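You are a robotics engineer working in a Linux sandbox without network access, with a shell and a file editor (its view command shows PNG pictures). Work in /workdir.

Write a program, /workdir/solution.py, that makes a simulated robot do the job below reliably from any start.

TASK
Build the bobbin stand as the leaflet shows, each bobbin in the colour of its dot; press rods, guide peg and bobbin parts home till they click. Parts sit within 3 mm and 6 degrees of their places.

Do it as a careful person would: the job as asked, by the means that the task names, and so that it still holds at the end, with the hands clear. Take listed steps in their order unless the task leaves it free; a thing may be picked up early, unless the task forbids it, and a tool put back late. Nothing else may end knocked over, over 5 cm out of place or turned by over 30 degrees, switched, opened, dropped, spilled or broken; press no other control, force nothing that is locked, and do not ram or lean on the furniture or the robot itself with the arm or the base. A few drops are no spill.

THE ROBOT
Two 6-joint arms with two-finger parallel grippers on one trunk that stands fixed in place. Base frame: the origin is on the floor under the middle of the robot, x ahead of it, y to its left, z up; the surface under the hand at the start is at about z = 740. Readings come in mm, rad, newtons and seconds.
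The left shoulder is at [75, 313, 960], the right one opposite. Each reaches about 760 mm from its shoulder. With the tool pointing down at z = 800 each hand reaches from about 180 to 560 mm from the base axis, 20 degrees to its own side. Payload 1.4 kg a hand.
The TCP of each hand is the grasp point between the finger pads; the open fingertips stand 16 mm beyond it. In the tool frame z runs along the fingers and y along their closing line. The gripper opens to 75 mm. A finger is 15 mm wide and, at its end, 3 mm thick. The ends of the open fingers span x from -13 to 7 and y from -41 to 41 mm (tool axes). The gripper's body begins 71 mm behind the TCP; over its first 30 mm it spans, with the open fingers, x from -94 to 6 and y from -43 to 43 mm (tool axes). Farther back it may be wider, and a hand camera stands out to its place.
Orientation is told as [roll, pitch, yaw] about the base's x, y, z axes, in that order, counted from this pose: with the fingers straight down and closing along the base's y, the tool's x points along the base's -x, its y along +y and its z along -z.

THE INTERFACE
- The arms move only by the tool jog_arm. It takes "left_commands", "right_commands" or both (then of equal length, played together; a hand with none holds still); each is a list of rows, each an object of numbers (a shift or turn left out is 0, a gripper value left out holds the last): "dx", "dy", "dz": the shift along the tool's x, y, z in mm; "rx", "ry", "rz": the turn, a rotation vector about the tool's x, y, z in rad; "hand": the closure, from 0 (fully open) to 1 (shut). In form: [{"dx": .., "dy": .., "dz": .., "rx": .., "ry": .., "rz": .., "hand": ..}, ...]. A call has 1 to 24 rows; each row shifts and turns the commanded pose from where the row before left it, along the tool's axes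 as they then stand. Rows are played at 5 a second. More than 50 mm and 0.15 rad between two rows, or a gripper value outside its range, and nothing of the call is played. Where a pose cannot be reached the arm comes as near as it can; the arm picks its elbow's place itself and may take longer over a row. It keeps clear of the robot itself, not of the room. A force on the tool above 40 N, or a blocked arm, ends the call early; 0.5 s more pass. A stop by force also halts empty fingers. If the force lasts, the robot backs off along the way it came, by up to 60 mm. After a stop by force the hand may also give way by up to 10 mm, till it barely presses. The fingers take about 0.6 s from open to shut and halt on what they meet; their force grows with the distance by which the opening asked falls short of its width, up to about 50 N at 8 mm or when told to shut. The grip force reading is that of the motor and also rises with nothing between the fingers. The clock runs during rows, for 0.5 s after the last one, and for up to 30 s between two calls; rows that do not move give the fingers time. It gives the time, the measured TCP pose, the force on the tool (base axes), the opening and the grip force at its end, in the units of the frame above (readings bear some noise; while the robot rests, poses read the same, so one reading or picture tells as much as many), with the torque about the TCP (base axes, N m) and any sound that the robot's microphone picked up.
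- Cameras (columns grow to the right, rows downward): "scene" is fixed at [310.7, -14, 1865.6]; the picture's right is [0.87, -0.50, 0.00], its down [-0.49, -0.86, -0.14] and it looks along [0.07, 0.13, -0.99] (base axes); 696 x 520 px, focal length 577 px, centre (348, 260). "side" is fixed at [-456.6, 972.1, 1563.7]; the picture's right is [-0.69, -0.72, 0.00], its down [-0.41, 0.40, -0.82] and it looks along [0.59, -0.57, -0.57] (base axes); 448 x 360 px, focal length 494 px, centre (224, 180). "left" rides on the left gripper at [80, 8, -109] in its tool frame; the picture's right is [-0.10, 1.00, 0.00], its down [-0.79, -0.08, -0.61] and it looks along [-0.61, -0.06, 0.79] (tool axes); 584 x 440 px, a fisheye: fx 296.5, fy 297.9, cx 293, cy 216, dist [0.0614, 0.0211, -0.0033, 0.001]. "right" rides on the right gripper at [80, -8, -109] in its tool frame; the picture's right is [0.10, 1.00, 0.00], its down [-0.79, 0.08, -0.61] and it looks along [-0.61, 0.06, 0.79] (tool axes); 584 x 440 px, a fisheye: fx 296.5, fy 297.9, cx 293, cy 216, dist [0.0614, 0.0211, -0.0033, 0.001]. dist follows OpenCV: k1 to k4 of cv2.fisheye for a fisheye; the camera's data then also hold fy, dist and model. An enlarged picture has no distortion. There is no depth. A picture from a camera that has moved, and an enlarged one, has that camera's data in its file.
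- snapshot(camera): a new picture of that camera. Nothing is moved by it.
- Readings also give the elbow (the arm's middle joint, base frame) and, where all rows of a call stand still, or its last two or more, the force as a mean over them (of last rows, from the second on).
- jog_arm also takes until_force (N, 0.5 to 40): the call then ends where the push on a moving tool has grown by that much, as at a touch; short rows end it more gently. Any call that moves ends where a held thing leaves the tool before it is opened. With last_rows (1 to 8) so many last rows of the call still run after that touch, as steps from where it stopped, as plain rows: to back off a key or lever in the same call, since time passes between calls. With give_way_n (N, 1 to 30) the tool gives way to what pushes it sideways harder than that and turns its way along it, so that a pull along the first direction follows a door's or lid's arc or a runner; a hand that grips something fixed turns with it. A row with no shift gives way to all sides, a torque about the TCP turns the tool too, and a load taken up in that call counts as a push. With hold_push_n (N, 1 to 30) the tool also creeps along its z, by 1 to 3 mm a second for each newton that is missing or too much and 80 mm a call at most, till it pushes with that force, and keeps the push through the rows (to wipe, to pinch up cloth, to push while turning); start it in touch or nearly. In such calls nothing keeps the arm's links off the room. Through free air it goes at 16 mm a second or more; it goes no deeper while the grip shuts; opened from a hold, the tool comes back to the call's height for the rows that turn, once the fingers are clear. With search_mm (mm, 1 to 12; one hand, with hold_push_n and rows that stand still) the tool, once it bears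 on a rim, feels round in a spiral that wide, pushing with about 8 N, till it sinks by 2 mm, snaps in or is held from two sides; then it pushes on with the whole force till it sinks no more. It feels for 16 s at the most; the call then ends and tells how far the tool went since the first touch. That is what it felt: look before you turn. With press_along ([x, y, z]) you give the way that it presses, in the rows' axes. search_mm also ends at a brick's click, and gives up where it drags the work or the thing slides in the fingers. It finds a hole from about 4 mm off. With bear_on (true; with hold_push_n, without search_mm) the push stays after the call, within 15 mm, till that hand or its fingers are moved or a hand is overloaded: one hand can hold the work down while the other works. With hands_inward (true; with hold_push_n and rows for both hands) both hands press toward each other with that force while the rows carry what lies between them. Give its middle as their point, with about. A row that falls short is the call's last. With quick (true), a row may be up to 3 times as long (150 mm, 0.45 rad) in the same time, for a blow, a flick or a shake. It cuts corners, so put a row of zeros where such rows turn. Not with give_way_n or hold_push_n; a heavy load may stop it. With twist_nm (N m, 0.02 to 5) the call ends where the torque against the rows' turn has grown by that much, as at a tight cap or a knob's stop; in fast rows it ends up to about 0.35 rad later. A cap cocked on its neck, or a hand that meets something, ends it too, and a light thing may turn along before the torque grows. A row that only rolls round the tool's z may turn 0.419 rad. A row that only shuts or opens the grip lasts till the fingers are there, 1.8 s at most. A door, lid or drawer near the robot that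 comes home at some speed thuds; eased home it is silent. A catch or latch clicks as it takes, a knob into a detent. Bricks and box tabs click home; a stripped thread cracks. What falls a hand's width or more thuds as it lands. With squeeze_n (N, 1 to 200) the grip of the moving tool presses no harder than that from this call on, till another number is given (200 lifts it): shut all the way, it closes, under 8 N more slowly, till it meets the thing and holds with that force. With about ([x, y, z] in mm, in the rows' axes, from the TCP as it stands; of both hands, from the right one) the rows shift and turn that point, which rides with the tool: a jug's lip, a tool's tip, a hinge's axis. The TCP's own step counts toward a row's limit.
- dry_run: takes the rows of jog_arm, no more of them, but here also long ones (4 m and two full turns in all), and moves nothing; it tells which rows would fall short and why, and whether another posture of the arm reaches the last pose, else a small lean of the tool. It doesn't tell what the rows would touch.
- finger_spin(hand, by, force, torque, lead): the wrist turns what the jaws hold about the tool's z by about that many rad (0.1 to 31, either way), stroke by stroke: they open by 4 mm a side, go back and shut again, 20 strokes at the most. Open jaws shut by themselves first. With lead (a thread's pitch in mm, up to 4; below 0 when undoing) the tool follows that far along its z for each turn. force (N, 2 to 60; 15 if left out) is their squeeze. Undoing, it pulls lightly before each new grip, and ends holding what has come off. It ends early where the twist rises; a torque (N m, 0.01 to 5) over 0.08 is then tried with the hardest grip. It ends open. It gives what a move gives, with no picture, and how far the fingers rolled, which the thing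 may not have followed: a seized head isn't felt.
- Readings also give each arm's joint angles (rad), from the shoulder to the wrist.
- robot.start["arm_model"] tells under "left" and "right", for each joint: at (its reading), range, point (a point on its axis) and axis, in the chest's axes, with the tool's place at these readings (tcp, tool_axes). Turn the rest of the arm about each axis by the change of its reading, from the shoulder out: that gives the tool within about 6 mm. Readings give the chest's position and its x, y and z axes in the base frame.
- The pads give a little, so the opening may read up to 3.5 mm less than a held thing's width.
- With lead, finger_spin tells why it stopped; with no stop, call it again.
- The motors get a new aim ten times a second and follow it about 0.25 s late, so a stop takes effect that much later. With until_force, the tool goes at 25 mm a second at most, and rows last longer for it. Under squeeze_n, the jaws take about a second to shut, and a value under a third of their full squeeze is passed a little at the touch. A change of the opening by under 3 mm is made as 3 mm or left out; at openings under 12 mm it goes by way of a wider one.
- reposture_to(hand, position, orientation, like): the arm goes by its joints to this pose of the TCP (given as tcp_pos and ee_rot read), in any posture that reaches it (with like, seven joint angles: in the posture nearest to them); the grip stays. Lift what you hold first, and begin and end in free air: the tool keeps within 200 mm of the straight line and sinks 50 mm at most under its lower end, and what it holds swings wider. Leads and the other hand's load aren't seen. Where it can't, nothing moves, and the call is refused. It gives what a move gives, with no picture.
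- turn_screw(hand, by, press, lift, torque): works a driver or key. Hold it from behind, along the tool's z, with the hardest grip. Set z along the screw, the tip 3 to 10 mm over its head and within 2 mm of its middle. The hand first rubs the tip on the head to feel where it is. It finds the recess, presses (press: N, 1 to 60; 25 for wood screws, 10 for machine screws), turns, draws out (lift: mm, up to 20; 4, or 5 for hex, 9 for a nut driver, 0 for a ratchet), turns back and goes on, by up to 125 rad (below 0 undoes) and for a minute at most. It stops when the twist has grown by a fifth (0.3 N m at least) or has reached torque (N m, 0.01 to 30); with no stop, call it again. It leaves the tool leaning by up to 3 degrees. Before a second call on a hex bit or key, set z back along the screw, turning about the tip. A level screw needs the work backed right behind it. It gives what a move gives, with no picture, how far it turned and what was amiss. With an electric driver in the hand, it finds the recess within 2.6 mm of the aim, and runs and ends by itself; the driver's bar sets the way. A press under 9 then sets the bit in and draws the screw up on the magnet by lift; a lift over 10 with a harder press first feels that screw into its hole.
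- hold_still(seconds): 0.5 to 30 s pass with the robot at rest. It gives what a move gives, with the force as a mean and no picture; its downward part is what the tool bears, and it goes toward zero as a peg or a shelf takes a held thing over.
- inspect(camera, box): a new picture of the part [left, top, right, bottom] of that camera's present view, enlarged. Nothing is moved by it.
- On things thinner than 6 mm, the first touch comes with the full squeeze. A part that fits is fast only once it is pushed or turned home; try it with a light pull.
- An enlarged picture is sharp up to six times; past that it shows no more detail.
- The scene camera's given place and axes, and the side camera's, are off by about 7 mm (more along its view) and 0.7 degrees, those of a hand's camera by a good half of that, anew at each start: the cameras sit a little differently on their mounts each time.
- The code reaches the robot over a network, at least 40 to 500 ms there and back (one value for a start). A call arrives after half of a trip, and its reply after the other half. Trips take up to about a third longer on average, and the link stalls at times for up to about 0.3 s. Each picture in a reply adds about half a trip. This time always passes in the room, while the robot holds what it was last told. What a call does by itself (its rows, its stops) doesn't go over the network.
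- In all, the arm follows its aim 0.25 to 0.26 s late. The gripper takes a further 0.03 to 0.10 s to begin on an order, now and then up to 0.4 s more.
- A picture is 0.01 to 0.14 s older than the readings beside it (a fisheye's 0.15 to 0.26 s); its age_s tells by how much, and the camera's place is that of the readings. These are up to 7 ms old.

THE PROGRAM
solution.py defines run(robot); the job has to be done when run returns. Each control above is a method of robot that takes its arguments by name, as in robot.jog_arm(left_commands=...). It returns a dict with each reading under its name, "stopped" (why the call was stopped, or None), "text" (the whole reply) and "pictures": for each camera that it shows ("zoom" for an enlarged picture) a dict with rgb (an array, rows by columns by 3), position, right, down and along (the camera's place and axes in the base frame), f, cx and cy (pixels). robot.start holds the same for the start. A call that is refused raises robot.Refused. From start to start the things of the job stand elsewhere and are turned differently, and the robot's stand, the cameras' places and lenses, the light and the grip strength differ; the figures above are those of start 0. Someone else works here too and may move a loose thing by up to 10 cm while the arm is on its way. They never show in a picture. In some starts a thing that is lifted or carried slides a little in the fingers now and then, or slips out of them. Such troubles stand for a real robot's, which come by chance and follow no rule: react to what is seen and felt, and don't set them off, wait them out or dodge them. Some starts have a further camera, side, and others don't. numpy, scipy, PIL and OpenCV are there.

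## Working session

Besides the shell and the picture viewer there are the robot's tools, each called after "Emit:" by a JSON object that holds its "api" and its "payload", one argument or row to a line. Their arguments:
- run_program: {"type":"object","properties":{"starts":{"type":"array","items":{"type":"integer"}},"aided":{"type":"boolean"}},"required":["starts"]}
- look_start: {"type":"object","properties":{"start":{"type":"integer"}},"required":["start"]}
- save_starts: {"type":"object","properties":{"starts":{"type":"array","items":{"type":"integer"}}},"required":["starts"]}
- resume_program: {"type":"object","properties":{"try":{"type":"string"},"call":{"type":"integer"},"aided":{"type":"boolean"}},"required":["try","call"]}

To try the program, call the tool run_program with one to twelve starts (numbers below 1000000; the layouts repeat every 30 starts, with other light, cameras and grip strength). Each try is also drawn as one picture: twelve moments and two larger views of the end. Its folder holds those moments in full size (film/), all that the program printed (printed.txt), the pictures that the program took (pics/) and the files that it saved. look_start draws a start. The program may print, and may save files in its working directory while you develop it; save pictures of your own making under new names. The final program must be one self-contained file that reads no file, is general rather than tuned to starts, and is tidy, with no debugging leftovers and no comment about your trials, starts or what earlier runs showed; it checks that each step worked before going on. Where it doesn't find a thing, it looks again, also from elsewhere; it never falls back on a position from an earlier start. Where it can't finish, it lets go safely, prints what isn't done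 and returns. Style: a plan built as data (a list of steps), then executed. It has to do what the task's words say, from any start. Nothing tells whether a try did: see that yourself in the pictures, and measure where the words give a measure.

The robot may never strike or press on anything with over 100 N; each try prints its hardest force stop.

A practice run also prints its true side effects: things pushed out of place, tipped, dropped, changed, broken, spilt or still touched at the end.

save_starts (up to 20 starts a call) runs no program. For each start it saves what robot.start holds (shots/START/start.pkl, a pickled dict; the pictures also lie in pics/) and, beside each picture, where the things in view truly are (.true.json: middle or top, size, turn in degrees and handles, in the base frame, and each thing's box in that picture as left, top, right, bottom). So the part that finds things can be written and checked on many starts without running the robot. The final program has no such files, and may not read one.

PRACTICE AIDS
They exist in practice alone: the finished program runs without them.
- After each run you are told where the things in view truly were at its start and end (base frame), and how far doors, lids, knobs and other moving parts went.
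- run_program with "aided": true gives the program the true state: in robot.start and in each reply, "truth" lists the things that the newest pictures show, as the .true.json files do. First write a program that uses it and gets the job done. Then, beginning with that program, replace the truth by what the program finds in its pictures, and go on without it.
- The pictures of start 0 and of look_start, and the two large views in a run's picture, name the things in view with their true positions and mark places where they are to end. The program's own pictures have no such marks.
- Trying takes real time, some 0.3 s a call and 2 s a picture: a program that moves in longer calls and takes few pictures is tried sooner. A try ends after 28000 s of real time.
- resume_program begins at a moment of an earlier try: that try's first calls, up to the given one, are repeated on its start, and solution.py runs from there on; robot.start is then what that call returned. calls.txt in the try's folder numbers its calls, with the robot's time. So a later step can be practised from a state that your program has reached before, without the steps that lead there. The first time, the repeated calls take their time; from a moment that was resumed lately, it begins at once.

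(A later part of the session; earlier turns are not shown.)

```bash
cd /workdir && cat src/g_find.py src/hh_lies.py src/h_plan.py
```

```text
# ------------------------------------------------------------ finding things

COLOURS = ("orange", "teal", "purple")
CELL = 2.0
FIELD = np.array([[100.0, -650.0], [900.0, 820.0]])


def ramp(value, low, high):
    return np.clip((value - low) / (high - low), 0, 1)


def tones(view):
    """Logarithmic redness, blueness and brightness of each pixel."""
    r, g, b = np.log(cv2.GaussianBlur(view.rgb, (0, 0), 0.6) + 8).transpose(2, 0, 1)
    return np.dstack([r - g, b - g, np.max([r, g, b], 0)])


def mat_tone(view):
    """The tones of the green table mat, which serve as this picture's white balance."""
    x, y = np.meshgrid(np.arange(260, 620, 5.0), np.arange(-400, 650, 5.0))
    pixels = view.project(np.stack([x, y, 0 * x + TABLE], -1))
    seen = view.sample(tones(view), pixels[view.shows(pixels)])
    seen = seen[seen[:, 2] > np.percentile(seen[:, 2], 70) - 0.6]
    return np.median(seen[np.argsort(seen[:, 0] + seen[:, 1])[:len(seen) // 3 + 1]], 0)


def materials(view):
    """For each material, how much each pixel looks like it (0 to 1)."""
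    red, blue, bright = np.float32(tones(view) - view.mat).transpose(2, 0, 1)
    on_mat = (np.hypot(red, blue) < 0.03) & (np.abs(bright) < 0.5)
    bright = bright - np.median(np.r_[bright[on_mat], np.zeros(3000, np.float32)])
    burnt = ramp(view.rgb, 238, 252).transpose(2, 0, 1)
    hot, yellow = red + 0.3 * burnt[0] - 0.1 * burnt[1], 0.1 * burnt[1] - blue
    grey = np.maximum(ramp(np.hypot(red - 0.09, blue - 0.05), 0.24, 0.14), burnt.min(0))
    wide, narrow = (cv2.getStructuringElement(cv2.MORPH_ELLIPSE, (n, n)) for n in (29, 13))
    streak = cv2.morphologyEx(bright, cv2.MORPH_CLOSE, narrow) - cv2.morphologyEx(bright, cv2.MORPH_OPEN, narrow)
    return {"orange": ramp(hot, 0.28, 0.42) * ramp(blue, -0.05, -0.18),
            "teal": ramp(red, -0.15, -0.35),
            "purple": ramp(blue, 0.18, 0.35) * ramp(red, 0.1, 0.25),
            "beech": ramp(hot + yellow, 0.12, 0.3) * ramp(yellow, 0.02, 0.12) * ramp(red, 0.55, 0.4) * ramp(bright, -0.3, 0.1),
            "walnut": ramp(red, 0.08, 0.2) * ramp(np.abs(blue + 0.05), 0.3, 0.2),
            "white": grey * ramp(bright, 0.1, 0.6),
            "ivory": grey * ramp(bright, 0.0, 0.3) * ramp(cv2.morphologyEx(bright, cv2.MORPH_TOPHAT, wide), 0.08, 0.25),
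            "steel": grey * np.maximum(ramp(streak, 0.08, 0.25), ramp(red, 0.1, 0.16)),
            "lit": ramp(bright, -0.75, -0.55)}


def unhidden(view, bodies):
    """A mask of the pixels that none of the bodies covers."""
    mask = np.ones(view.rgb.shape[:2], np.float32)
    for body in bodies:
        for _, corners in body.shape.pieces:
            corners = apply(body.pose, corners)
            if apply(inv(view.camera), corners)[:, 2].min() > 10:
                cv2.fillConvexPoly(mask, cv2.convexHull(view.project(corners).astype(np.int32)), 0)
    return mask


class Survey:
    """Maps of the table from above, one for each material and height, merged from several views.

    relief tells how much higher than elsewhere things lie at some spots.
    """

    def __init__(self, views, covers=(), relief=lambda spots: 0.0):
        self.views, self.sources, self.maps = views, [], {}
        for view in views:
            looks = materials(view)
            looks["lit"] *= unhidden(view, (*view.hands, *covers))
            self.sources.append((view, looks))
        self.grid = np.stack(np.meshgrid(*(np.arange(*span, CELL) for span in FIELD.T), indexing="ij"), -1)
        self.relief = relief(self.grid) + np.zeros(self.grid.shape[:2])

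    def map(self, material, height):
        if (material, height) not in self.maps:
            points = np.dstack([self.grid, self.relief + height])
            total, weight = 0.0, 0.02
            for view, looks in self.sources:
                pixels, rays = view.project(points), points - view.camera[:3, 3]
                lit, value = view.sample(np.dstack([looks["lit"], looks[material]]), pixels).transpose(2, 0, 1)
                distance = norm(rays, axis=-1)
                share = lit * view.shows(pixels) * np.minimum(view.focal[0] / distance, 1) * (rays[..., 2] / distance) ** 4
                total, weight = total + share * value, weight + share
            self.maps[material, height] = np.pad(np.float32(total / weight), 150)
        return self.maps[material, height]

    def search(self, template, yaws, region=FIELD, count=3, own=None):
        """The best places (score, x, y, yaw) of a template: rows of material (None: own), height, points, weight."""
        (x0, y0), (x1, y1) = ((np.clip(region, *FIELD) - FIELD[0]) / CELL).astype(int)
        scores = np.zeros((len(yaws), x1 - x0, y1 - y0), np.float32)
        for score, yaw in zip(scores, yaws):
            for material, height, points, weight in template:
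                image = self.map(material or own, height)
                steps = np.rint(points @ rot(UP * yaw)[:2, :2].T / CELL).astype(int) + 150
                score += sum(image[x0 + i:x1 + i, y0 + j:y1 + j] for i, j in steps) * (weight / len(points))
        best, found = scores.max(0), []
        for _ in range(count):
            i, j = np.unravel_index(best.argmax(), best.shape)
            found.append((float(best[i, j]), *self.grid[x0 + i, y0 + j], yaws[scores[:, i, j].argmax()]))
            cv2.circle(best, (int(j), int(i)), 12, -9, -1)
        return found


def ring(radius, at=(0, 0), n=16):
    return circle(0, radius, n)[0][:, :2] + at[:2]


def patch(x, y, nx, ny, at=(0, 0)):
    return np.array(list(itertools.product(np.linspace(-x, x, nx), np.linspace(-y, y, ny)))) + at


def border(x, y, nx, ny, at=(0, 0)):
    return np.r_[patch(x, y, nx, 2, at), patch(x, y, 2, ny + 2, at)[np.arange(2 * ny + 4) % (ny + 2) % (ny + 1) > 0]]


def degrees(*span):
    return np.radians(np.arange(*span))


PLANK_TEMPLATE = [("walnut", PLANK_TOP, border(128, 53, 10, 4), 0.5), ("walnut", PLANK_TOP, border(147, 72, 10, 4), -0.5)]
PLANK_TEMPLATE += [(colour, PLANK_TOP, ring(radius, dot, 6), weight) for colour, dot in zip(COLOURS, DOTS)
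                   for radius, weight in ((4, 0.2), (16, -0.2))]
RIM_TEMPLATE = [("beech", 750.0, border(127.5, 167.5, 14, 16), 1.3), ("beech", 750.0, border(141, 181, 7, 8), -1)]
RACK_TEMPLATE = [("beech", 768.0, patch(86, 8, 12, 2, (0, 120)), 0.4)] + [(*row[:3], row[3] * 0.6) for row in RIM_TEMPLATE]
LEAFLET_TEMPLATE = [("white", TABLE + up * 0.866, patch(0, 200, 1, 12, (up / 2, 0)), weight)
                    for up, weight in ((8, 0.6), (60, 0.4))] + [("white", TABLE, patch(0, 200, 1, 12, (-15, 0)), -1)]


def fit(views, body, covers):
    """Aligns a body with the three views that show it best."""
    counts = [len(visible_edges(view, body, covers)[0]) for view in views]
    best = [copy.copy(views[i]) for i in np.argsort(counts)[::-1][:3]]
    align(best[:1], [body, *covers], reaches=(12, 5), search=True)
    align(best, [body, *covers], [([view], spread(1.0, 0.25)) for view in best[1:]], reaches=(7, 3, 2))
    return body.match


def slid_down(views, probe, at, covers=()):
    """The probe, or one that has slid down along its axis from the pose at if the views clearly show that."""
    slides = range(10, int(probe.shape.corners[:, 2].max() / 3), 6)
    others = [Body(probe.shape, at @ shift(0, 0, -np.sign(at[2, 2]) * mm), spread(2.2, 2), probe.pivot) for mm in slides]
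    for other in others:
        align(views, [other, *covers], reaches=(20, 6, 3, 2), search=True)
    if others: trace("  slides", np.array([body.seen * (body.match - (0.3 if body is probe else 0.38)) for body in [probe, *others]]).round())  #dev
    return max([probe, *others], key=lambda body: body.seen * (body.match - (0.3 if body is probe else 0.38)))


# ------------------------------------------------------ how loose parts rest

Lie = namedtuple("Lie", "pose yaws template")
ON_SIDE = pose(rot(EY * np.pi / 2))
HUB, DISC_FACE, AROUND_DISC = ring(8.5, n=8), ring(24), ring(37)
LIES = {
    WHORL_KIND: [Lie(np.eye(4), [0], [(None, 762, DISC_FACE, 1), (None, 762, AROUND_DISC, -0.8), ("white", 774, HUB, -0.7)])],
    END_KIND: [Lie(np.eye(4), [0], [(None, 762, DISC_FACE, 0.75), (None, 762, AROUND_DISC, -0.8), ("white", 774, HUB, 0.35)])],
    CORE_KIND: [Lie(np.eye(4), [0], [(None, 805, ring(12.5), 1), (None, 805, ring(26), -1)]),
                Lie(shift(-35, 0, 16.5) @ ON_SIDE, degrees(0, 180, 7.5),
                    [(None, 762, np.r_[patch(22, 11, 5, 3), patch(31, 6, 2, 2)], 1), (None, 762, border(41, 23, 6, 3), -1)])],
    PEG_KIND: [Lie(shift(-30, 0, 9) @ ON_SIDE, degrees(0, 360, 10),
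                   [("ivory", 756, np.r_[patch(4, 5, 2, 2, (-11, 0)), patch(3, 5, 2, 2, (23, 0)), patch(6, 2, 3, 2, (6, 0))], 1),
                    ("ivory", 756, border(31, 15, 7, 2, (5, 0)), -1)])],
    RAIL_KIND: [Lie(np.eye(4), degrees(0, 180, 2), [("beech", 762, patch(101, 7, 14, 2), 1), ("beech", 762, patch(95, 20, 10, 2), -0.6),
                                                    ("beech", 762, patch(113, 5, 2, 2), -0.4)])],
    ROD_KIND: [Lie(shift(-74, 0, 4) @ ON_SIDE, degrees(0, 180, 2), [("steel", 748, patch(70, 1.5, 14, 2), 1),
                                                                    ("steel", 748, border(84, 12, 10, 1), -1)])]}


def hinged(height, turn):
    """A turn of a part about a point of its axis."""
    return shift(0, 0, height) @ pose(rot(np.asarray(turn, float))) @ shift(0, 0, -height)


# An overturned disc is let go on or above its rim, leaning so far that it drops on its foot; failing that, it is only moved.
RIGHTING = [Lie(shift(0, 0, up - DISC_MIDDLE) @ hinged(DISC_MIDDLE, EY * np.radians(72)), degrees(0, 360, 40), None)
            for up in (32, 40, 48, 56, 64)]
RIGHTING.append(Lie(shift(0, 0, 2) @ hinged(DISC_MIDDLE, EY * np.pi), [0], None))

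# Other ways in which a part may lie when, from above, it seems to lie in the first one.
TUMBLED = [hinged(DISC_MIDDLE, (x, y, 0)) @ hinged(DISC_MIDDLE, EX * flip) for flip in (0, np.pi) for x, y in [(0, 0), *ring(0.45, n=6)]]
VARIANTS = {
    WHORL_KIND: TUMBLED, END_KIND: TUMBLED, CORE_KIND: [np.eye(4)], RAIL_KIND: [np.eye(4)],
    PEG_KIND: [shift(0, 0, along) @ hinged(37, EX * flip) for along in (0, -12, 12) for flip in (0, np.pi)],
    ROD_KIND: [np.eye(4), *(hinged(74 + 74 * np.sign(pitch), EY * pitch) for pitch in (-0.3, -0.18, -0.07, 0.07, 0.18, 0.3))]}


# ------------------------------------------------------- grasps and stances

ROD_TOP, DISC_MIDDLE = 130.0, 14.0
BACK_OFF, HOVER = 50.0, 30.0
Grasp = namedtuple("Grasp", "pose width merit")
Stance = namedtuple("Stance", "score tool opening")
Move = namedtuple("Move", "score arm grasp pick place target")
# A pose of a part, how far it has to go straight up from there, and the force (N) that presses it if this is its seat.
Spot = namedtuple("Spot", "pose rise force", defaults=(0,))


class Kind:
    """A sort of part: its shape, how it may be held, and the turns that leave it unchanged.

    lift is how far it has to rise straight up from where it lies.
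    """

    def __init__(self, name, shape, grasps, spins=36, two_ended=False, lift=16):
        self.name, self.shape, self.lift = name, shape, lift
        self.height = shape.corners[:, 2].max()
        self.middle = UP * self.height / 2
        self.grasps = [g for g in grasps if PALM.gap(apply(g.pose, shape.skin), 9) > 5]
        turns = [flat(0, 0, 0, a) for a in np.arange(spins) * 2 * np.pi / spins]
        self.flip = pose(rot(EX * np.pi), 2 * self.middle)
        self.turns = np.array(turns + [self.flip @ T for T in turns if two_ended])


def grasp(tilt, contact, at, width, merit):
    """The upright part's point at is held at the pads' point contact, the tool leaning by tilt degrees."""
    upright = pose(tool_pose((0, 0, 0), 0, np.radians(tilt))[:3, :3].T, contact)
    return Grasp(upright @ shift(*-np.asarray(at, float)), width, merit)


def end_grasps(length, contact, merit):
    """Grasps of a lying part between its two ends."""
    return [Grasp(pose(rot(EX * a), contact) @ shift(0, 0, -length / 2), length, merit) for a in (np.pi / 2, -np.pi / 2)]


def tip_drop(tilt, contact):
    """How far the fingertips reach below the contact point of a tool that leans by tilt degrees."""
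    down = np.sin(np.radians(tilt)) * EX + np.cos(np.radians(tilt)) * UP
    return ((FINGER.corners - contact) @ down).max()


def boss_grasps(width):
    """Grasps of the boss on top of a disc, with the fingertips just above the disc."""
    contacts = [(tilt, np.array([3.5 if tilt > 25 else 1.0, 0, 13])) for tilt in (-35, -25, -15, 0, 15, 25, 35, 42, 49, 55, 62)]
    return [grasp(tilt, c, UP * (19 + tip_drop(tilt, c)), width, -(tilt / 70) ** 2) for tilt, c in contacts]


TILTS = (-60, -50, -40, -25, -10, 10, 25, 35, 45, 55, 62, 70)
CROSSWISE = (-120, -105, -90, -75, 80, 90, 105, 120, 130, 140)
ROD_GRASPS = [grasp(t, (0, 0, 4), UP * h, 8, -h / 150 - ((t - 35) / 60) ** 2) for t in TILTS for h in (60, 80, 105, 130)]
ROD_GRASPS += [grasp(t, (x, 0, 13.5), UP * h, 8, -2) for h in (74, 110)
               for t, x in ((62, -3), (70, -3), (90, 1), (-75, 5), (-60, 5), (-50, 5))]
CORE_GRASPS = [grasp(t, (0, 0, 6), UP * h, 33, -((t - 20) / 90) ** 2 - h / 100) for t in TILTS for h in (35, 48)]
CORE_GRASPS += [grasp(t, (0, 0, z), UP * h, 33, -1 - (z + h) / 50) for t in (-75, 80, 90) for z in (6, 11) for h in (35, 56)]
CORE_GRASPS += [grasp(t, (0, 0, 8), UP * h, 33, -2.5) for t in (-150, -125, -100, 110, 135, 160) for h in (22, 35)]
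CORE_GRASPS += end_grasps(70, (0, 0, 4), -3)
PEG_GRASPS = [grasp(t, c, UP * (h + tip_drop(t, c)), 18, merit) for t in TILTS for h, merit in ((16, 0), (44, -1))
              for c in [np.array([-4.0, 0, 8] if t > 0 else [1.0, 0, 11])]]
PEG_GRASPS += [grasp(t, (1 + 2 * (t > 110), 0, z), UP * h, 18, merit - (z - 11) / 4)
               for t in CROSSWISE for z in (11, 13.5) for h, merit in ((21, 0), (54, -1))]
PEG_GRASPS += end_grasps(61, (1, 0, 10), -1.5) + end_grasps(61, (3, 0, 12), -2)
RIM_GRASPS = [grasp(t, (1, 0, 9), UP * DISC_MIDDLE, 60, 0) for t in range(90, 271, 9)]
RAIL_GRASPS = [grasp(t, (1, 0, 8), (x, 0, 3 + tip_drop(t, (1, 0, 8))), 22, -(x / 70) ** 2 - (t / 70) ** 2)
               for t in (-35, -20, 0, 15, 30, 45, 55) for x in range(-88, 89, 22)]

PEG_KIND = Kind("guide peg", PEG, PEG_GRASPS)
ROD_KIND = Kind("rod", ROD, ROD_GRASPS, two_ended=True, lift=66)
WHORL_KIND = Kind("whorl", WHORL, boss_grasps(15.6))
CORE_KIND = Kind("core", CORE, CORE_GRASPS)
END_KIND = Kind("end", END, boss_grasps(24.4), lift=22)
RAIL_KIND = Kind("rail", RAIL, RAIL_GRASPS, spins=2)


class Planner:
    """Finds how a part gets from where it lies to its seat, by way of a resting place if need be."""

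    def __init__(self, bench, clutter, kind, holds):
        self.bench, self.clutter, self.kind, self.holds = bench, clutter, kind, holds

    def stance(self, arm, hold, spot):
        """The best way for an arm to hold a part at a spot, or None."""
        tools = spot.pose @ self.kind.turns @ inv(hold.pose)
        lean = np.abs(tools[:, 2, 1])
        lowest = (tools[:, 2, :3] @ fingers(FINGER.corners, hold.width).T).min(1) + tools[:, 2, 3]
        tools = tools[(lean < 0.6) & (lowest > self.clutter.floor)]
        if not len(tools):
            return None
        lifts = np.linspace(0, spot.rise, int(spot.rise / 25) + 2)
        paths = np.stack([shift(0, 0, up) @ tools for up in lifts] + [tools @ shift(0, 0, -BACK_OFF * k) for k in (0.5, 1)], 1)
        postures = arm.model.rough(paths)
        room = leeway(postures).min(1)
        wring = np.nan_to_num((postures[:, 0, 4] - np.pi / 2) ** 2 + 0.3 * postures[:, 0, 5] ** 2)
        hopes = 6 * np.minimum(room - 0.35, 0) - 0.3 * wring - 8 * tools[:, 2, 1] ** 2
        for flop in self.bench.flops:
            hopes -= 1.5 * np.exp(-(((tools - flop) / (0.5, 0.5, 0.5, 40)) ** 2).sum((1, 2)))
        best = None
        for i in sorted(np.flatnonzero(room > 0.06), key=lambda i: -hopes[i]):
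            for spare, cost in ((24, 0), (14, 0.3), (8, 0.8)):
                if best and hopes[i] - cost <= best.score:
                    break
                slack, opening = 6.0, min(hold.width + spare, 75)
                for k, T in enumerate(paths[i]):
                    if slack > 0:
                        slack = self.clutter.slack(arm.model, T, hold.width if 0 < k < len(lifts) else opening, enough=slack, graze=9)
                score = hopes[i] - cost - 1.5 * (1 - slack / 6) ** 2
                if slack > 0 and spot.force:
                    score -= ramp(self.bench.room_to_press(arm, tools[i], hold.pose[:3, 3], 0.85 * spot.force), 3, -15) * 2
                    score -= ramp(arm.model.give(postures[i, 0], hold.pose[:3, 3], 0.7 * spot.force), 210, 290) * 1.5
                if slack > 0 and (not best or score > best.score):
                    best = Stance(score, tools[i], opening)
        return best

    def stances(self, spot, among=None):
        """The stance for each of the holds that has one at a spot."""
        lowest = apply(spot.pose, self.kind.shape.corners)[:, 2].min()
        self.clutter.floor = min(self.bench.support(apply(spot.pose, self.kind.middle)[:2]), TRAY, lowest)
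        found = {i: self.stance(*self.holds[i], spot) for i in (range(len(self.holds)) if among is None else among)}
        return {i: s for i, s in found.items() if s}

    def ease(self, stances):
        return max((s.score + self.holds[i][1].merit for i, s in stances.items()), default=-np.inf)

    def move(self, picks, places, target):
        moves = [Move(self.holds[i][1].merit + picks[i].score + places[i].score, *self.holds[i], picks[i], places[i], target)
                 for i in picks.keys() & places.keys()]
        return max(moves, key=lambda m: m.score, default=None)

    def direct(self, picks, target):
        return self.move(picks, self.stances(target, picks), target)

    def to_rest(self, picks, rests):
        """The best move to one of the first resting places that can be reached, or None; upright and low is best."""
        moves = filter(None, (self.direct(picks, rest) for rest in rests))
        return max(itertools.islice(moves, 16), default=None,
                   key=lambda m: m.score + 5 * m.target.pose[2, 2] - m.target.pose[2, 3] / 12)

    def by_rest(self, picks, seat, rests):
        """The move to the best resting place, scored with the move from there to the seat, or None."""
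        places, best = self.stances(seat), None
        if not (picks and places):
            return None
        ideal = self.ease(picks) + self.ease(places)
        for count, rest in enumerate(rests):
            if best and best.score > ideal - 0.5 - count / 10:
                break
            first = self.direct(picks, rest)
            second = first and self.direct(places, rest)
            if second and (not best or first.score + second.score > best.score):
                best = first._replace(score=first.score + second.score)
        return best

    def first_move(self, picks, seat, rests):
        """The first move on the best way to the seat, or None."""
        move = self.direct(picks, seat)
        if move and move.score > -4.5:
            return move
        detour = self.by_rest(picks, seat, rests)
        return detour if not move or detour and detour.score - 1 > move.score else move


def viewpoints(arm, target, distances, elevations, count=4000):
    """Tool poses within easy reach whose camera looks past the fingers at the target."""
    low, high = np.transpose([distances, np.radians(elevations), (-np.pi, np.pi), (0.08, 0.36), (-0.35, 0.35)])
    distance, elevation, azimuth, above, aside = np.random.default_rng(0).uniform(low, high, (count, 5)).T
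    sight = np.c_[np.cos(elevation) * np.cos(azimuth), np.cos(elevation) * np.sin(azimuth), -np.sin(elevation)]
    angles = np.c_[azimuth + aside, elevation + above - np.pi / 2]
    tools = np.tile(np.eye(4), (count, 1, 1))
    tools[:, :3, :3] = Rotation.from_euler("ZY", angles).as_matrix() @ FINGERS_DOWN
    tools[:, :3, 3] = target - sight * distance[:, None] - tools[:, :3, :3] @ arm.model.mount[:3, 3]
    return tools[leeway(arm.model.rough(tools)) > 0.2]


def parking(arm):
    """Tool poses on an arm's own side, the handiest first."""
    spots = itertools.product((310, 230), (310, 390, 470), (1010, 1100, 1190), (0, 0.6, 1.2), (0.45, 1.0))
    tools = np.array([tool_pose((x, y * arm.side, z), yaw * arm.side, tilt) for x, y, z, yaw, tilt in spots])
    postures = arm.model.rough(tools)
    order = np.argsort(norm(postures - postures[0], axis=1))
    return tools[order][leeway(postures[order]) > 0.15]


def in_sight(arm, T, points, bodies=()):
    """Which of the points the hand's camera sees with the tool at T."""
    camera = T @ arm.model.mount
    seen = arm.lens.shows(arm.lens.project(points, camera), 15)
    for body in (Body(gripper_shape(round(arm.width)), T), *bodies):
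        if seen.any():
            seen &= ~body.hides(camera[:3, 3], points, 1.0)
    return seen
```

```bash
cd /workdir && cat src/c_vision.py; cat dev/xt.py dev/trace.py dev/t67.py dev/t70.py tr.sh tt.sh
```

```text
# -------------------------------------------------------------------- vision

class View:
    """A picture with its lens, the pose of its camera, and the hands that may hide things in it."""

    def __init__(self, picture, camera=None, hands=(), mat=None):
        self.rgb = picture["rgb"].astype(np.float32)
        self.light = (self.rgb / 255) ** 2.2
        self.size = np.array(self.rgb.shape[1::-1])
        told = pose(orthogonal(np.array([picture[k] for k in ("right", "down", "along")]).T), picture["position"])
        self.camera = told if camera is None else camera
        self.fisheye = picture.get("dist")
        self.focal = np.array([picture["f"], picture.get("fy", picture["f"])])
        self.centre = np.array([picture["cx"], picture["cy"]]) - (0.5 if self.fisheye is None else 0.7)
        self.riders, self.mat = [(hand.shape, inv(self.camera) @ hand.pose) for hand in hands], mat

    @property
    def hands(self):
        return [Body(shape, self.camera @ at) for shape, at in self.riders]

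    def project(self, points, camera=None):
        X = apply(inv(self.camera if camera is None else camera), points)
        if self.fisheye is None:
            return self.centre + self.focal * X[..., :2] / np.maximum(X[..., 2:], 1e-3)
        r = np.maximum(norm(X[..., :2], axis=-1, keepdims=True), 1e-9)
        off = np.arctan2(r, X[..., 2:])
        return self.centre + self.focal * X[..., :2] * off * np.polyval([*self.fisheye[::-1], 1], off ** 2) / r

    def shows(self, pixels, border=3):
        return ((pixels > border) & (pixels < self.size - 1 - border)).all(-1)

    def sample(self, image, pixels):
        grid = np.asarray(pixels, np.float32).reshape(-1, 2)
        rows = np.resize(grid, (len(grid) // 1024 + 1, 1024, 2))
        values = cv2.remap(image, rows, None, cv2.INTER_LINEAR, borderMode=cv2.BORDER_REPLICATE)
        return values.reshape((-1,) + image.shape[2:])[:len(grid)].reshape(pixels.shape[:-1] + image.shape[2:])

    def contrast(self, pixels, normals, reach):
        """The strength of edges along each normal, in half pixels from -reach to reach."""
        along = np.arange(-reach - 0.75, reach + 1, 0.5)
        line = pixels[:, None] + along[:, None] * normals[:, None]
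        tangents = (normals[:, ::-1] * [1, -1])[:, None]
        light = sum(self.sample(self.light, line + k * tangents) for k in (-2, -1, 0, 1, 2)) / 5
        level = cv2.blur(light.max(-1), (12, 1))[:, 1:-2]
        return norm(light[:, 3:] - light[:, :-3], axis=-1) * 77 / (level + 0.01) ** 0.545


class Body:
    """A shape at a pose. spread is how far it may be off, as a covariance about pivot."""

    def __init__(self, shape, at, spread=None, pivot=(0, 0, 0)):
        self.shape, self.pose, self.spread, self.pivot = shape, at, spread, np.asarray(pivot, float)
        self.match = self.seen = 0.0

    def hides(self, eye, points, grow):
        back = inv(self.pose)
        return self.shape.hides(apply(back, eye), apply(back, points), grow)


def spread(mm, degrees, axes=np.eye(3)):
    both = np.kron(np.eye(2), axes)
    return both @ np.diag(np.r_[np.ones(3) * mm, np.radians(np.ones(3) * degrees)] ** 2) @ both.T


FIXED = spread(0, 0)


def visible_edges(view, body, others):
    """The body's edge points in sight: places, pixels, normals, and normal pixels per mm."""
    eye = view.camera[:3, 3]
    local_eye = apply(inv(body.pose), eye)
    step = np.clip(7 * norm(local_eye) / view.focal[0], 1.2, 6)
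    points, tangents = body.shape.edges(local_eye, step)
    keep = ~body.shape.hides(local_eye, points, -0.15)
    points, tangents = apply(body.pose, points[keep]), tangents[keep] @ body.pose[:3, :3].T
    keep = view.shows(view.project(points)) & (norm(np.cross(tangents, unit(points - eye)), axis=1) > 0.15)
    for other in (*view.hands, *others):
        if other is not body and keep.any():
            keep[keep] = ~other.hides(eye, points[keep], 0.3)
    points, tangents = points[keep], tangents[keep]
    pixels = view.project(points)
    slopes = np.stack([view.project(points + 0.01 * e) - pixels for e in np.eye(3)], -1) / 0.01
    normals = unit(np.einsum("nij,nj->ni", slopes, tangents))[:, ::-1] * [1, -1]
    return points, pixels, normals, np.einsum("ni,nij->nj", normals, slopes)


def edge_peaks(strength):
    """Sub-pixel places of the peaks in each row of strength, and their weights (0 elsewhere)."""
    a, b, c = strength[:, :-2], strength[:, 1:-1], strength[:, 2:]
    places = (np.arange(b.shape[1]) - (b.shape[1] - 1) / 2) / 2
    places = places + 0.25 * np.clip((a - c) / np.minimum(a - 2 * b + c, -1e-6), -1, 1)
    nearby = cv2.dilate(b, np.ones((1, 17)))
    return places, ((b >= a) & (b > c)) * b ** 2 / (b ** 2 + 7.0 ** 2) * np.sqrt(b / (nearby + 1e-6))


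def best_guess(slopes, weights, mean, covariance, rng):
    """A random search, narrowing step by step, for the shift that lays most points on edges."""
    prior, middle, rows = np.linalg.inv(covariance), (weights.shape[1] - 1) / 2, np.arange(len(slopes))
    centres, scatter = mean[None], covariance
    for _ in range(7):
        width = np.clip(0.5 * np.sqrt(np.median(np.einsum("ni,ij,nj->n", slopes, scatter, slopes))), 1, 12)
        kernel = np.exp(-0.5 * (np.arange(-int(2 * width), int(2 * width) + 1) / width) ** 2)
        padded = np.pad(weights, ((0, 0), (len(kernel) // 2,) * 2))
        score = np.max([k * padded[:, i:i + weights.shape[1]] for i, k in enumerate(kernel)], 0)
        tries = rng.multivariate_normal(0 * mean, scatter, 1200) + centres[rng.integers(len(centres), size=1200)]
        index = np.clip(np.rint(2 * tries @ slopes.T + middle).astype(int), 0, weights.shape[1] - 1)
        merit = score[rows, index].sum(1) - 0.7 * np.einsum("ni,ij,nj->n", tries - mean, prior, tries - mean)
        centres = tries[np.argsort(-merit)[:40]]
        scatter = 0.15 * np.cov(centres.T) + 0.15 * scatter
    return centres[0]


def align(views, bodies, loose=(), reaches=(12, 4, 2, 2), search=False):
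    """Moves the bodies that have a spread until their edges lie on those in the pictures.

    Bodies without a spread only hide things, and FIXED ones serve as landmarks. loose lists
    (views, spread) of cameras that may move too. Sets each body's match (the share of its edges
    that were found) and its covariance.
    """
    shown = sorted((b for b in bodies if b.spread is not None), key=lambda b: b.spread is FIXED)
    free = [b for b in shown if b.spread is not FIXED]
    spreads = [b.spread for b in free] + [s for _, s in loose]
    n = 6 * len(spreads)
    covariance, total = np.zeros((n, n)), np.zeros(n)
    for i, s in enumerate(spreads):
        covariance[6 * i:6 * i + 6, 6 * i:6 * i + 6] = s
    prior = np.linalg.inv(covariance)
    for stage, reach in enumerate(reaches):
        pivots = [apply(b.pose, b.pivot) for b in free] + [group[0].camera[:3, 3] for group, _ in loose]
        slopes, strength, owner = [], [], []
        for view, (i, body) in itertools.product(views, enumerate(shown)):
            points, pixels, normals, gain = visible_edges(view, body, bodies)
            if len(points):
                block = np.zeros((len(points), n))
                movers = [(i, 1)] * (i < len(free)) + [(len(free) + k, -1) for k, (group, _) in enumerate(loose) if view in group]
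                for k, sign in movers:
                    block[:, 6 * k:6 * k + 6] = sign * np.c_[gain, np.cross(points - pivots[k], gain)]
                slopes.append(block)
                strength.append(view.contrast(pixels, normals, reach))
                owner += [i] * len(points)
        if len(owner) < 12:
            for body in shown:
                body.match = body.seen = 0.0
            return
        slopes, owner = np.vstack(slopes), np.array(owner)
        places, weights = edge_peaks(np.vstack(strength))
        x, rows, widths = np.zeros(n), np.arange(len(owner)), np.geomspace(reach / 1.5, max(reach / 8, 0.4), 6)
        if search and stage == 0:
            thin = slice(None, None, len(owner) // 400 + 1)
            x = best_guess(slopes[thin], weights[thin], -total, covariance, np.random.default_rng(0))
            widths = (2, 1.5, 1)
        for width in widths:
            like = weights / (1 + ((places - (slopes @ x)[:, None]) / width) ** 2) ** 2
            pick = like.argmax(1)
            w = 0.3 * like[rows, pick] / width ** 2
            information = slopes.T @ (slopes * w[:, None]) + prior
            x = np.linalg.solve(information, slopes.T @ (w * places[rows, pick]) - prior @ total)
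        total += x
        moves = [shift(*p) @ twist(v) @ shift(*-p) for p, v in zip(pivots, x.reshape(-1, 6))]
        for body, move in zip(free, moves):
            body.pose = move @ body.pose
        for (group, _), move in zip(loose, moves[len(free):]):
            for view in group:
                view.camera = move @ view.camera
    hit = (np.abs(places[rows, pick] - slopes @ x) < 1.0) & (weights[rows, pick] > 0.3)
    for i, body in enumerate(shown):
        body.seen = (owner == i).sum()
        body.match = hit[owner == i].sum() / max(body.seen, 1)
        body.covariance = np.linalg.inv(information)[6 * i:6 * i + 6, 6 * i:6 * i + 6]
CALLS=[0]
def tilt_of(T): return round(np.degrees(np.arctan2(-T[2,0],-T[2,2])))
class Counted:
    def __init__(s,r): s.r=r; s.Refused=r.Refused; s.start=dict(r.start)
    def __getattr__(s,k):
        def f(**a):
            CALLS[0]+=1; return getattr(s.r,k)(**a)
        return f
def named_():
    N={k:v for k,v in globals().items() if isinstance(v,(Shape,Kind)) or isinstance(v,type) and v.__module__==Shape.__module__ or v is FIXED or v is UNFIXED}
    N.update({f'PLAN{i}':s for i,s in enumerate(PLAN)}); return N
def checkpoint(job):
    ids={id(v):k for k,v in named_().items()}
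    class P(pickle.Pickler):
        def persistent_id(s,o):
            if isinstance(o,Counted): return 'robot'
            if isinstance(o,np.ndarray) and o.size>100000: return 'big'
            return ids.get(id(o))
    with open(f'c{CALLS[0]:04d}.pkl','wb') as f: P(f).dump(job)
    trace('CHECKPOINT',CALLS[0],'cpu',round(time.process_time()))
def unpickle(folder,call,R=None):
    N=named_(); N.update(robot=R,big=None)
    class U(pickle.Unpickler):
        def persistent_load(s,k): return N[k]
    job=U(open(f'/workdir/runs/{folder}/c{call:04d}.pkl','rb')).load()
    for p in job.bench.parts: p.views=[]
    return job
def restore(robot,folder,call):
    CALLS[0]=call; return unpickle(folder,call,Counted(robot))
run_=run
PATIENCE=4000
def run(robot): run_(Counted(robot))
import pickle, time
np.set_printoptions(precision=2, suppress=True, linewidth=170)
def deg(v): return np.r_[v[:3],np.degrees(v[3:])]
def trace(*a):
    with open('trace.txt','a') as f: print(*[round(x,2) if isinstance(x,float) else x for x in a],file=f)
def draw(v,bodies,k=1,col=None,box=None):
    im=cv2.resize(np.clip(v.rgb[...,::-1],0,255).astype(np.uint8),None,fx=k,fy=k,interpolation=cv2.INTER_CUBIC)
    for i,b in enumerate(bodies):
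        if b.spread is None or not (b.shape.rings or b.shape.lines or b.shape.flanks): continue
        P,u,n,g=visible_edges(v,b,bodies)
        for p in u: cv2.circle(im,tuple(int(x*16) for x in (p+.5)*k-.5),12,col or [(0,255,0),(255,255,0),(0,255,255),(0,0,255)][i%4],-1,cv2.LINE_AA,4)
    return im
SHOT=[0]
def show(tag,views,bodies):
    SHOT[0]+=1; trace('   pic',SHOT[0]); ims=[draw(v,bodies) for v in views]; H=max(i.shape[0] for i in ims)
    if len(ims)>4: ims=[cv2.resize(i,None,fx=.7,fy=.7,interpolation=cv2.INTER_AREA) for i in ims]; H=ims[0].shape[0]
    cv2.imwrite(f'v{SHOT[0]:03d}_{tag.replace(" ","_")}.jpg',np.hstack([np.pad(i,((0,H-i.shape[0]),(0,0),(0,0))) for i in ims]),[1,88])
def true_pose(t):
    n=t['name']; c=np.array(t['centre']); y=np.radians(t['yaw'])
    if 'plank' in n: return flat(*c[:2],770,y)
    if 'tray' in n: return flat(*c[:2],740,y)
    return flat(*c,y)@pose(rot(-EX*np.radians(t['tilt'])))@shift(0,0,-t['size'][2]/2)
def true_kind(n):
    return next((k for k in (ROD_KIND,CORE_KIND,PEG_KIND,WHORL_KIND,END_KIND,RAIL_KIND) if n.endswith(k.name)),None)
LOG=[]
exec(open('dev/lib.py').read()); exec(open('dev/xt.py').read().split('run_=run')[0]); exec(open('dev/pics.py').read())
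import json,sys
from PIL import Image
def show(*a): pass
LINE=[]
def trace(*a): LINE.append(a)
for st in sys.argv[1:]:
    folder=f'040_start{st}'; P={c:f for c,t,f in pics(folder)}
    for f in sorted(glob.glob(f'runs/{folder}/c0*.pkl')):
        call=int(f[-8:-4]); job=unpickle(folder,call); b=job.bench
        a=next((a for a in b.arms if a.held),None)
        if not a or call not in P or 'zoom' not in P[call]: continue
        pic=json.load(open(P[call][:-4]+'.json')); pic['rgb']=np.array(Image.open(P[call]).convert('RGB'))
        a.look=lambda pts=None: View(pic,a.tool@a.model.mount,[x.body() for x in b.arms],a.lens.mat)
        t0=time.process_time(); Hand(b,a).feel(); L=LINE[-1]
        if a.held.kind is ROD_KIND or norm(L[3][:3])>1.5: print(st,call,str(a.held),round(L[1],2),L[2],L[3].round(1),L[4],round(time.process_time()-t0,1),flush=True)
exec(open('dev/lib.py').read()); exec(open('dev/trace.py').read()); exec(open('dev/xt.py').read().split('run_=run')[0]); exec(open('dev/pics.py').read())
import json,sys
from PIL import Image
def trace(*a): pass
def load(f):
    pic=json.load(open(f[:-4]+'.json')); pic['rgb']=np.array(Image.open(f).convert('RGB')); return pic
if __name__=='__main__':
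  ims=[]
  for folder,call in (('042_start73',617),('042_start68',None)):
    call=call or int(sorted(glob.glob(f'runs/{folder}/c*.pkl'))[-2][-8:-4])
    job=unpickle(folder,call); b=job.bench
    f=[f for c,t,f in pics(folder) if 'scene' in f and c<call+60][-1]
    v=View(load(f),b.scene.camera,[],b.scene.mat); pl=b.align_plank(v,b.plank.pose); print(pl.match,pl.seen)
    u=v.project(pl.pose[:3,3]).astype(int)*5
    for bodies in ([],[pl,*still(b.built())]): ims.append(draw(v,bodies,5)[u[1]-250:u[1]+250,u[0]-350:u[0]+350])
  cv2.imwrite('/tmp/s.png',np.vstack([np.hstack(ims[:2]),np.hstack(ims[2:])]))
#!/bin/bash
# tr.sh run_startN [from-pattern] [lines] : compact trace
sed -n "/${2:-.}/,\$p" /workdir/runs/$1*/trace.txt | grep -v -e '^settle' -e '^lift' -e 'spare$' -e 'taken$' | sed 's/  */ /g; s/\[ /[/g; s/ \]/]/g' | awk '/^ pic/{printf " #%s",$2;next}{printf "\n%s",$0}' | cut -c1-150 | head -${3:-60}; echo
#!/bin/bash
# tt.sh run_startN nth-trouble lines-before [lines-after]
f=/workdir/runs/$1/trace.txt; n=$(grep -n TROUBLE $f | sed -n "$2p" | cut -d: -f1)
sed -n "$((n-$3)),$((n+${4:-0}))p" $f | grep -v -e 'spare$' -e 'taken$' -e neighbour -e '^plank' | sed 's/  */ /g; s/\[ /[/g; s/ \]/]/g' | awk '/^ pic/{printf " #%s",$2;next}{printf "\n%s",$0}' | cut -c1-130; echo
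```

```bash
cd /workdir && cat src/f_arm.py src/e_room.py; for s in 61 64 68; do echo "== $s"; grep -n TROUBLE runs/042_start$s/trace.txt | cut -c1-100; done
```

```text
# ---------------------------------------------------------------------- arms

UNFIXED = np.eye(4)


class Trouble(Exception):
    """A step did not work out; it may be tried again."""


class Rig:
    """The robot with both arms, whose state follows every reply. The arms keep berth mm more from each other than from things."""

    def __init__(self, robot):
        self.robot, self.clicks, self.berth = robot, 0, 25.0
        self.arms = [Arm(self, name) for name in SIDES]
        self.note(robot.start)

    def note(self, reply):
        for arm in self.arms:
            arm.read(reply)
        self.clicks += any(word in str(reply.get("heard")) for word in ("snap", "click"))
        self.time = reply["time"]
        self.reply = reply  #dev
        if reply.get("heard") or reply.get("stopped"): trace("!!", reply["time"], reply.get("heard"), reply["stopped"])  #dev
        return reply

    def call(self, tool, **arguments):
        try:
            return self.note(getattr(self.robot, tool)(**arguments))
        except self.robot.Refused as refusal:
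            raise Trouble(f"{tool} was refused: {refusal}")

    def lens(self, name):
        view = View(self.robot.start["pictures"][name])
        view.mat = mat_tone(view)
        return view

    def look(self, name, lens, points=None):
        """A new view through the named camera's lens, enlarged on the points if there are any."""
        if points is None:
            picture = self.robot.snapshot(camera=name)["pictures"][name]
        else:
            pixels = lens.project(points)
            half = np.minimum(max(np.ptp(pixels, axis=0).max() / 2 + 12, 50), lens.size / 2)
            middle = np.clip((pixels.min(0) + pixels.max(0)) / 2, half, lens.size - half)
            box = [int(v) for v in (*(middle - half), *(middle + half))]
            picture = self.robot.inspect(camera=name, box=box)["pictures"]["zoom"]
        return View(picture, lens.camera, [arm.body() for arm in self.arms], lens.mat)


class Arm:
    """An arm and its camera. tool is the tool's true pose, with what the last look found amiss (fix) put right.

    The robot aims at the posture wish + lead, where lead makes up for the joints' friction.
    """

    def __init__(self, rig, name):
        self.rig, self.name, self.side = rig, name, SIDES[name]
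        self.q, self.way, self.fix = None, 0.0, UNFIXED
        self.held = self.load = None
        self.lens = rig.lens(name)
        self.model = ArmModel(self.side, inv(self.told(rig.robot.start)) @ self.lens.camera)

    def told(self, reply):
        turn = Rotation.from_euler("xyz", reply[f"{self.name}_ee_rot"]).as_matrix()
        return pose(turn @ FINGERS_DOWN, reply[f"{self.name}_tcp_pos"])

    def read(self, reply):
        q = joints(self.side, self.told(reply))
        if np.isnan(q).any():
            q = np.delete(reply[f"{self.name}_joint angles"], 2)
        before, self.q, self.width = self.q, q, reply[f"{self.name}_grip_width"]
        self.force = np.array(reply.get(f"{self.name}_mean force", reply[f"{self.name}_ft_force"]))  #dev
        if before is None:
            self.rebase(np.zeros(6))
        else:
            self.way = np.clip(self.way + (q[0] - before[0]) / 0.0015, -1, 1)
            self.update()

    def update(self, fix=None):
        self.fix = self.fix if fix is None else fix
        flex = self.model.sag * STIFFNESS * (self.wish + self.lead - self.q)
        self.tool = self.fix @ self.model.tool(self.q - flex, self.way)

    @property
    def other(self):
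        return self.rig.arms[self is self.rig.arms[0]]

    def body(self):
        return Body(gripper_shape(round(self.width)), self.tool)

    def bulk(self):
        """The arm's links and what the hand holds, as bodies."""
        links = [Body(Shape().hull((axis[:, None] + BALL).reshape(-1, 3)), np.eye(4)) for axis in self.model.links(self.q)]
        return links + ([Body(self.load.shape, self.tool @ self.load.pose)] if self.load else [])

    def points(self, T):
        """Points all over the arm and its load with the tool at T, for the other arm to keep away from."""
        hand = [PALM.skin[::6], fingers(FINGER.skin[::3], self.width)]
        if self.load:
            hand.append(apply(self.load.pose, self.load.shape.skin[::6]))
        links = np.vstack(self.model.links(np.nan_to_num(self.model.rough(T))))
        return np.r_[apply(T, np.vstack(hand)), (links[:, None] + BALL).reshape(-1, 3)]

    def look(self, points=None):
        self.lens.camera = self.tool @ self.model.mount
        return self.rig.look(self.name, self.lens, points)

    def rebase(self, lead):
        """Takes the posture that the arm has for the one that it was sent to."""
        self.wish, self.lead, self.trim = self.q, lead, np.zeros(6)
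        self.update()

    def jog(self, rows, **options):
        reply = self.rig.call("jog_arm", **{f"{self.name}_commands": rows}, **options)
        if reply["stopped"]:
            self.rebase(np.zeros(6))
        return reply

    def play(self, postures, rest=0, **options):
        """Moves through postures and rests for some rows. A row that falls short leaves the aim somewhere along it."""
        postures = np.array([*postures, *[postures[-1]] * rest]) + self.trim
        for first in range(0, len(postures), 24):
            wishes, leads = [self.wish, *postures[first:first + 24]], [self.lead]
            for change in np.diff(wishes, axis=0):
                leads.append(np.clip(leads[-1] + 1.5 * change, -FRICTION, FRICTION))
            aims = [forward(self.side, q) for q in np.add(wishes, leads)]
            steps = [untwist(inv(A) @ B).round(6).tolist() for A, B in zip(aims, aims[1:])]
            reply = self.jog([dict(zip(("dx", "dy", "dz", "rx", "ry", "rz"), step)) for step in steps], **options)
            if reply["stopped"]:
                break
            shortfall = "".join(str(reply[key]) for key in reply if "reach" in key)
            row = int(re.findall(r"\d+", shortfall + " 1")[0])
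            self.wish, self.lead = (np.mean(wishes[row - 1:row + 1], 0), leads[row]) if shortfall else (wishes[-1], leads[-1])
            self.update()
            if shortfall:
                trace("SHORT", shortfall, self.tool[:3, 3], self.other.tool[:3, 3], self.q)  #dev
                self.rig.berth = min(self.rig.berth + 15 * ("other arm" in shortfall), 80)
                raise Trouble(f"the {self.name} arm fell short")
        return reply

    def posture(self, T):
        q = self.model.readings(inv(self.fix) @ T, self.way)
        if leeway(q) < -0.15:
            raise Trouble(f"the {self.name} arm cannot reach there")
        return q

    def follow(self, path, speed=40):
        """Goes through free air along a list of postures, starting and ending gently."""
        fine = np.vstack([between(self.side, a, b, speed / 4, speed / 1400) for a, b in zip(path, path[1:])])
        marks, last, self.fix = [0], len(fine) - 1, UNFIXED
        while marks[-1] < last:
            marks.append(marks[-1] + int(np.clip(min(marks[-1] + 2, (last - marks[-1]) / 2), 1, 4)))
        self.rebase(self.lead)
        check(self.play(fine[marks], rest=1))
        trace("  followed", (1000 * (self.wish - self.q)).round())  #dev
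        self.rebase(self.lead)

    def straight(self, *tools, step=15, rest=0, **options):
        """Moves the tool along straight lines through the given poses."""
        postures = []
        for A, B in zip((self.fix @ self.model.tool(self.wish - self.trim, self.way), *tools), tools):
            change = untwist(inv(A) @ B)
            count = int(max(norm(change[:3]) / step, norm(change[3:]) / 0.08)) + 1
            postures += [self.posture(blend(A, B, (i + 1) / count)) for i in range(count)]
        return self.play(postures, rest, **options)

    def settle(self, T, mm, points=np.zeros((1, 3)), tries=6):
        """Goes to the pose T and corrects the aim until points that ride with the tool are in place.

        Corrections that did not help, as when the tool touches something, are taken back.
        """
        trials = []
        for _ in range(tries):
            check(self.straight(T))
            miss = inv(self.tool) @ T
            off = norm(apply(miss, points) - points, axis=1).max()
            trace("settle", deg(untwist(miss)), off)  #dev
            if off < mm and norm(untwist(miss)[3:]) < 0.015 * mm:
                return
            trials.append((off, self.trim))
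            self.trim = np.clip(self.trim + 0.4 * (self.posture(T) - self.q), -0.02, 0.02)
        if off > 0.8 * trials[0][0]:
            self.trim = trials[0][1]
        if off > mm + 3:
            raise Trouble(f"something is in the way of the {self.name} hand")

    def push(self, T, point, *forces):
        """Holds the pose T while a point of the tool exerts one force after another."""
        q, aims = self.posture(T), [self.wish - self.trim]
        for force in np.array(forces) @ T[:3, :3] @ forward(self.side, q)[:3, :3].T:
            aims += [*between(self.side, aims[-1], self.model.strained(q, point, force), 8, 0.04)]
            aims.append(aims[-1])
        return self.play(aims[1:], rest=1)

    def open(self, width):
        """Sets the fingers to an opening; 0 grips."""
        return self.jog([{"hand": float(np.clip(1 - width / 75, 0, 1))}, {}])


def check(reply):
    if reply["stopped"]:
        raise Trouble(f"a move was stopped: {reply['stopped']}")


# ---------------------------------------------------------------- collisions

LINK_RADIUS = 42.0
BALL = LINK_RADIUS * unit([v for v in itertools.product((-1, 0, 1), repeat=3) if any(v)])
Load = namedtuple("Load", "shape pose")


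def fingers(points, width):
    """Points of one finger, on both fingers at an opening."""
    return np.vstack([(points + (0, width / 2, 0)) * (1, sign, 1) for sign in (1, -1)])


def room_around(points, T, links, width, load, enough, least=0.0):
    """The room (mm) between points and an arm with its load, beyond the safety margins; told between least and enough."""
    local = apply(inv(T), points[norm(points - apply(T, (-10, 0, -90)), axis=1) < 150 + enough])
    room = PALM.gap(local, enough + 4) - 4
    local[:, 1] = np.abs(local[:, 1]) - width / 2
    room = FINGER.gap(local, room + 1) - 1
    reach = LINK_RADIUS + 8 + enough
    near = points[((points > links.min(0) - reach) & (points < links.max(0) + reach)).all(1)]
    if room >= least and len(near):
        room = min(room, cdist(near, links).min() - LINK_RADIUS - 8)
    if room >= least and load:
        room = load.shape.gap(apply(inv(T @ load.pose), points), room)
    return room


class Clutter:
    """All that an arm must not touch: points on things, the floor, the walls, and by a wide berth the other arm."""

    def __init__(self, points, walls, floor, other, berth):
        self.points, self.walls, self.floor, self.other, self.berth = points, walls, floor, other, berth

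    def slack(self, model, T, width, load=None, enough=8.0, least=0.0, graze=0.0):
        """The room (mm) left around the arm, told between least and enough.

        The fingertips are taken to be graze mm farther from the floor than they are.
        """
        q = model.rough(T)
        if leeway(q) < -0.1:
            return -100.0
        upper, links = model.links(q)
        tips, palm = apply(T, fingers(FINGER.corners, width)), apply(T, PALM.corners)
        sideways = np.r_[tips[:, 1], palm[:, 1], links[:, 1] - LINK_RADIUS, links[:, 1] + LINK_RADIUS]
        slack = min(enough, tips[:, 2].min() + graze - self.floor, palm[:, 2].min() - self.floor - 4,
                    sideways.min() - self.walls[0], self.walls[1] - sideways.max(),
                    PALM.gap(apply(inv(T), upper), 99) - LINK_RADIUS - 5)
        if load:
            slack = min(slack, apply(T @ load.pose, load.shape.corners)[:, 2].min() - self.floor)
        for points, berth in ((self.other, self.berth), (self.points, 0)):
            if slack >= least and len(points):
                slack = room_around(points, T, links, width, load, slack + berth, least + berth) - berth
        return slack

    def route(self, model, start, goal, width, load, margin):
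        """Postures from start to goal that keep margin mm of slack, or None.

        Branches grow from both ends, mostly upwards and backwards, until two of them can be joined.
        """
        ends = [model.tool(q) for q in (start, goal)]
        spare = [self.slack(model, T, width, load, margin, -50) for T in ends]

        def clear(a, b):
            path = between(model.side, a, b, 12, 0.06)
            for i in sorted(range(len(path)), key=lambda i: i % 5):
                T = model.tool(path[i])
                need = min(margin, *(s - 1 + 0.1 * norm(T[:3, 3] - end[:3, 3]) for s, end in zip(spare, ends)))
                if self.slack(model, T, width, load, margin, need) < need - 1e-6:
                    return False
            return True

        def shortened(path):
            if len(path) == 2:
                return path
            skip = next((i for i in range(len(path) - 1, 1, -1) if clear(path[0], path[i])), 1)
            return [path[0], *shortened(path[skip:])] if skip < len(path) - 1 else [path[0], path[-1]]

        if clear(start, goal):
            return [start, goal]
        rng, trees = np.random.default_rng(0), ([[start]], [[goal]])
        for turn in range(int(2400 / margin)):
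            own, far = trees[turn % 2], trees[1 - turn % 2]
            branch = own[rng.integers(len(own)) * (rng.random() < 0.7)]
            T, size = model.tool(branch[-1]), rng.uniform(0.1, 1)
            away = rng.uniform(0, 200) * UP - rng.uniform(0, 100) * T[:3, 2] + rng.normal(0, min(10 + turn, 70), 3)
            q = model.rough(shift(*size * away) @ T) + size * rng.normal(0, min(turn / 200, 0.25), 6)
            if leeway(q) > 0.05 and clear(branch[-1], q):
                own.append([*branch, q])
                for other in [far[0], *sorted(far[1:], key=lambda other: norm(other[-1] - q))[:1]]:
                    if clear(q, other[-1]):
                        return shortened([*own[-1], *other[::-1]][::-1 if turn % 2 else 1])
        return None


def between(side, a, b, mm, turn):
    """Postures after a up to b, evenly spaced, in steps of the tool under mm and turn."""
    tools = [forward(side, q) for q in np.linspace(a, b, 7)]
    steps = np.array([untwist(inv(A) @ B) for A, B in zip(tools, tools[1:])])
    count = int(6 * max(norm(steps[:, :3], axis=1).max() / mm, norm(steps[:, 3:], axis=1).max() / turn)) + 1
    return np.linspace(a, b, count + 1)[1:]
== 61
258:TROUBLE dev drop of the rod
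278:TROUBLE something is in the way of the left hand
447:TROUBLE dev drop of the purple whorl
759:TROUBLE the teal core is not to be seen in the fingers
782:TROUBLE the teal core is not to be seen in the fingers
805:TROUBLE the teal core is not to be seen in the fingers
819:TROUBLE the teal core is not where it was
1133:TROUBLE a move was stopped: stopped in row 13 (left hand): the held thing left the tool; the co
== 64
183:TROUBLE dev drop of the guide peg
643:TROUBLE dev drop of the orange whorl
974:TROUBLE the purple end lies otherwise than it seemed
1011:TROUBLE the purple end is not to be seen in the fingers
1030:TROUBLE the purple end is not to be seen in the fingers
1049:TROUBLE the purple end is not to be seen in the fingers
1055:TROUBLE dev drop of the purple end
1318:TROUBLE something is in the way of the right hand
1363:TROUBLE a move was stopped: stopped in row 11 (right hand): the held thing left the tool; the c
1392:TROUBLE the rail is not where it was
1422:TROUBLE the rail is not where it was
1463:TROUBLE a move was stopped: stopped in row 5 (right hand): the held thing left the tool; the co
1494:TROUBLE the rail is not where it was
1525:TROUBLE the rail is not where it was
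1556:TROUBLE the rail is not where it was
1586:TROUBLE the rail is not where it was
1616:TROUBLE the rail lies otherwise than it seemed
1639:TROUBLE the grip on the rail is 0 mm wide
1680:TROUBLE something is in the way of the right hand
1708:TROUBLE the rail is not where it was
1746:TROUBLE something is in the way of the right hand
== 68
409:TROUBLE dev drop of the purple whorl
411:TROUBLE the left arm fell short
486:TROUBLE the purple whorl is not to be found
560:TROUBLE the purple whorl is not to be found
823:TROUBLE dev drop of the orange core
1019:TROUBLE the left arm fell short
1259:TROUBLE dev drop of the orange end
1383:TROUBLE dev drop of the rail
1415:TROUBLE the rail lies otherwise than it seemed
1439:TROUBLE something is in the way of the left hand
1464:TROUBLE there is no way to take the rail
1530:TROUBLE the rail is not to be seen in the fingers
1549:TROUBLE the rail is not to be seen in the fingers
```

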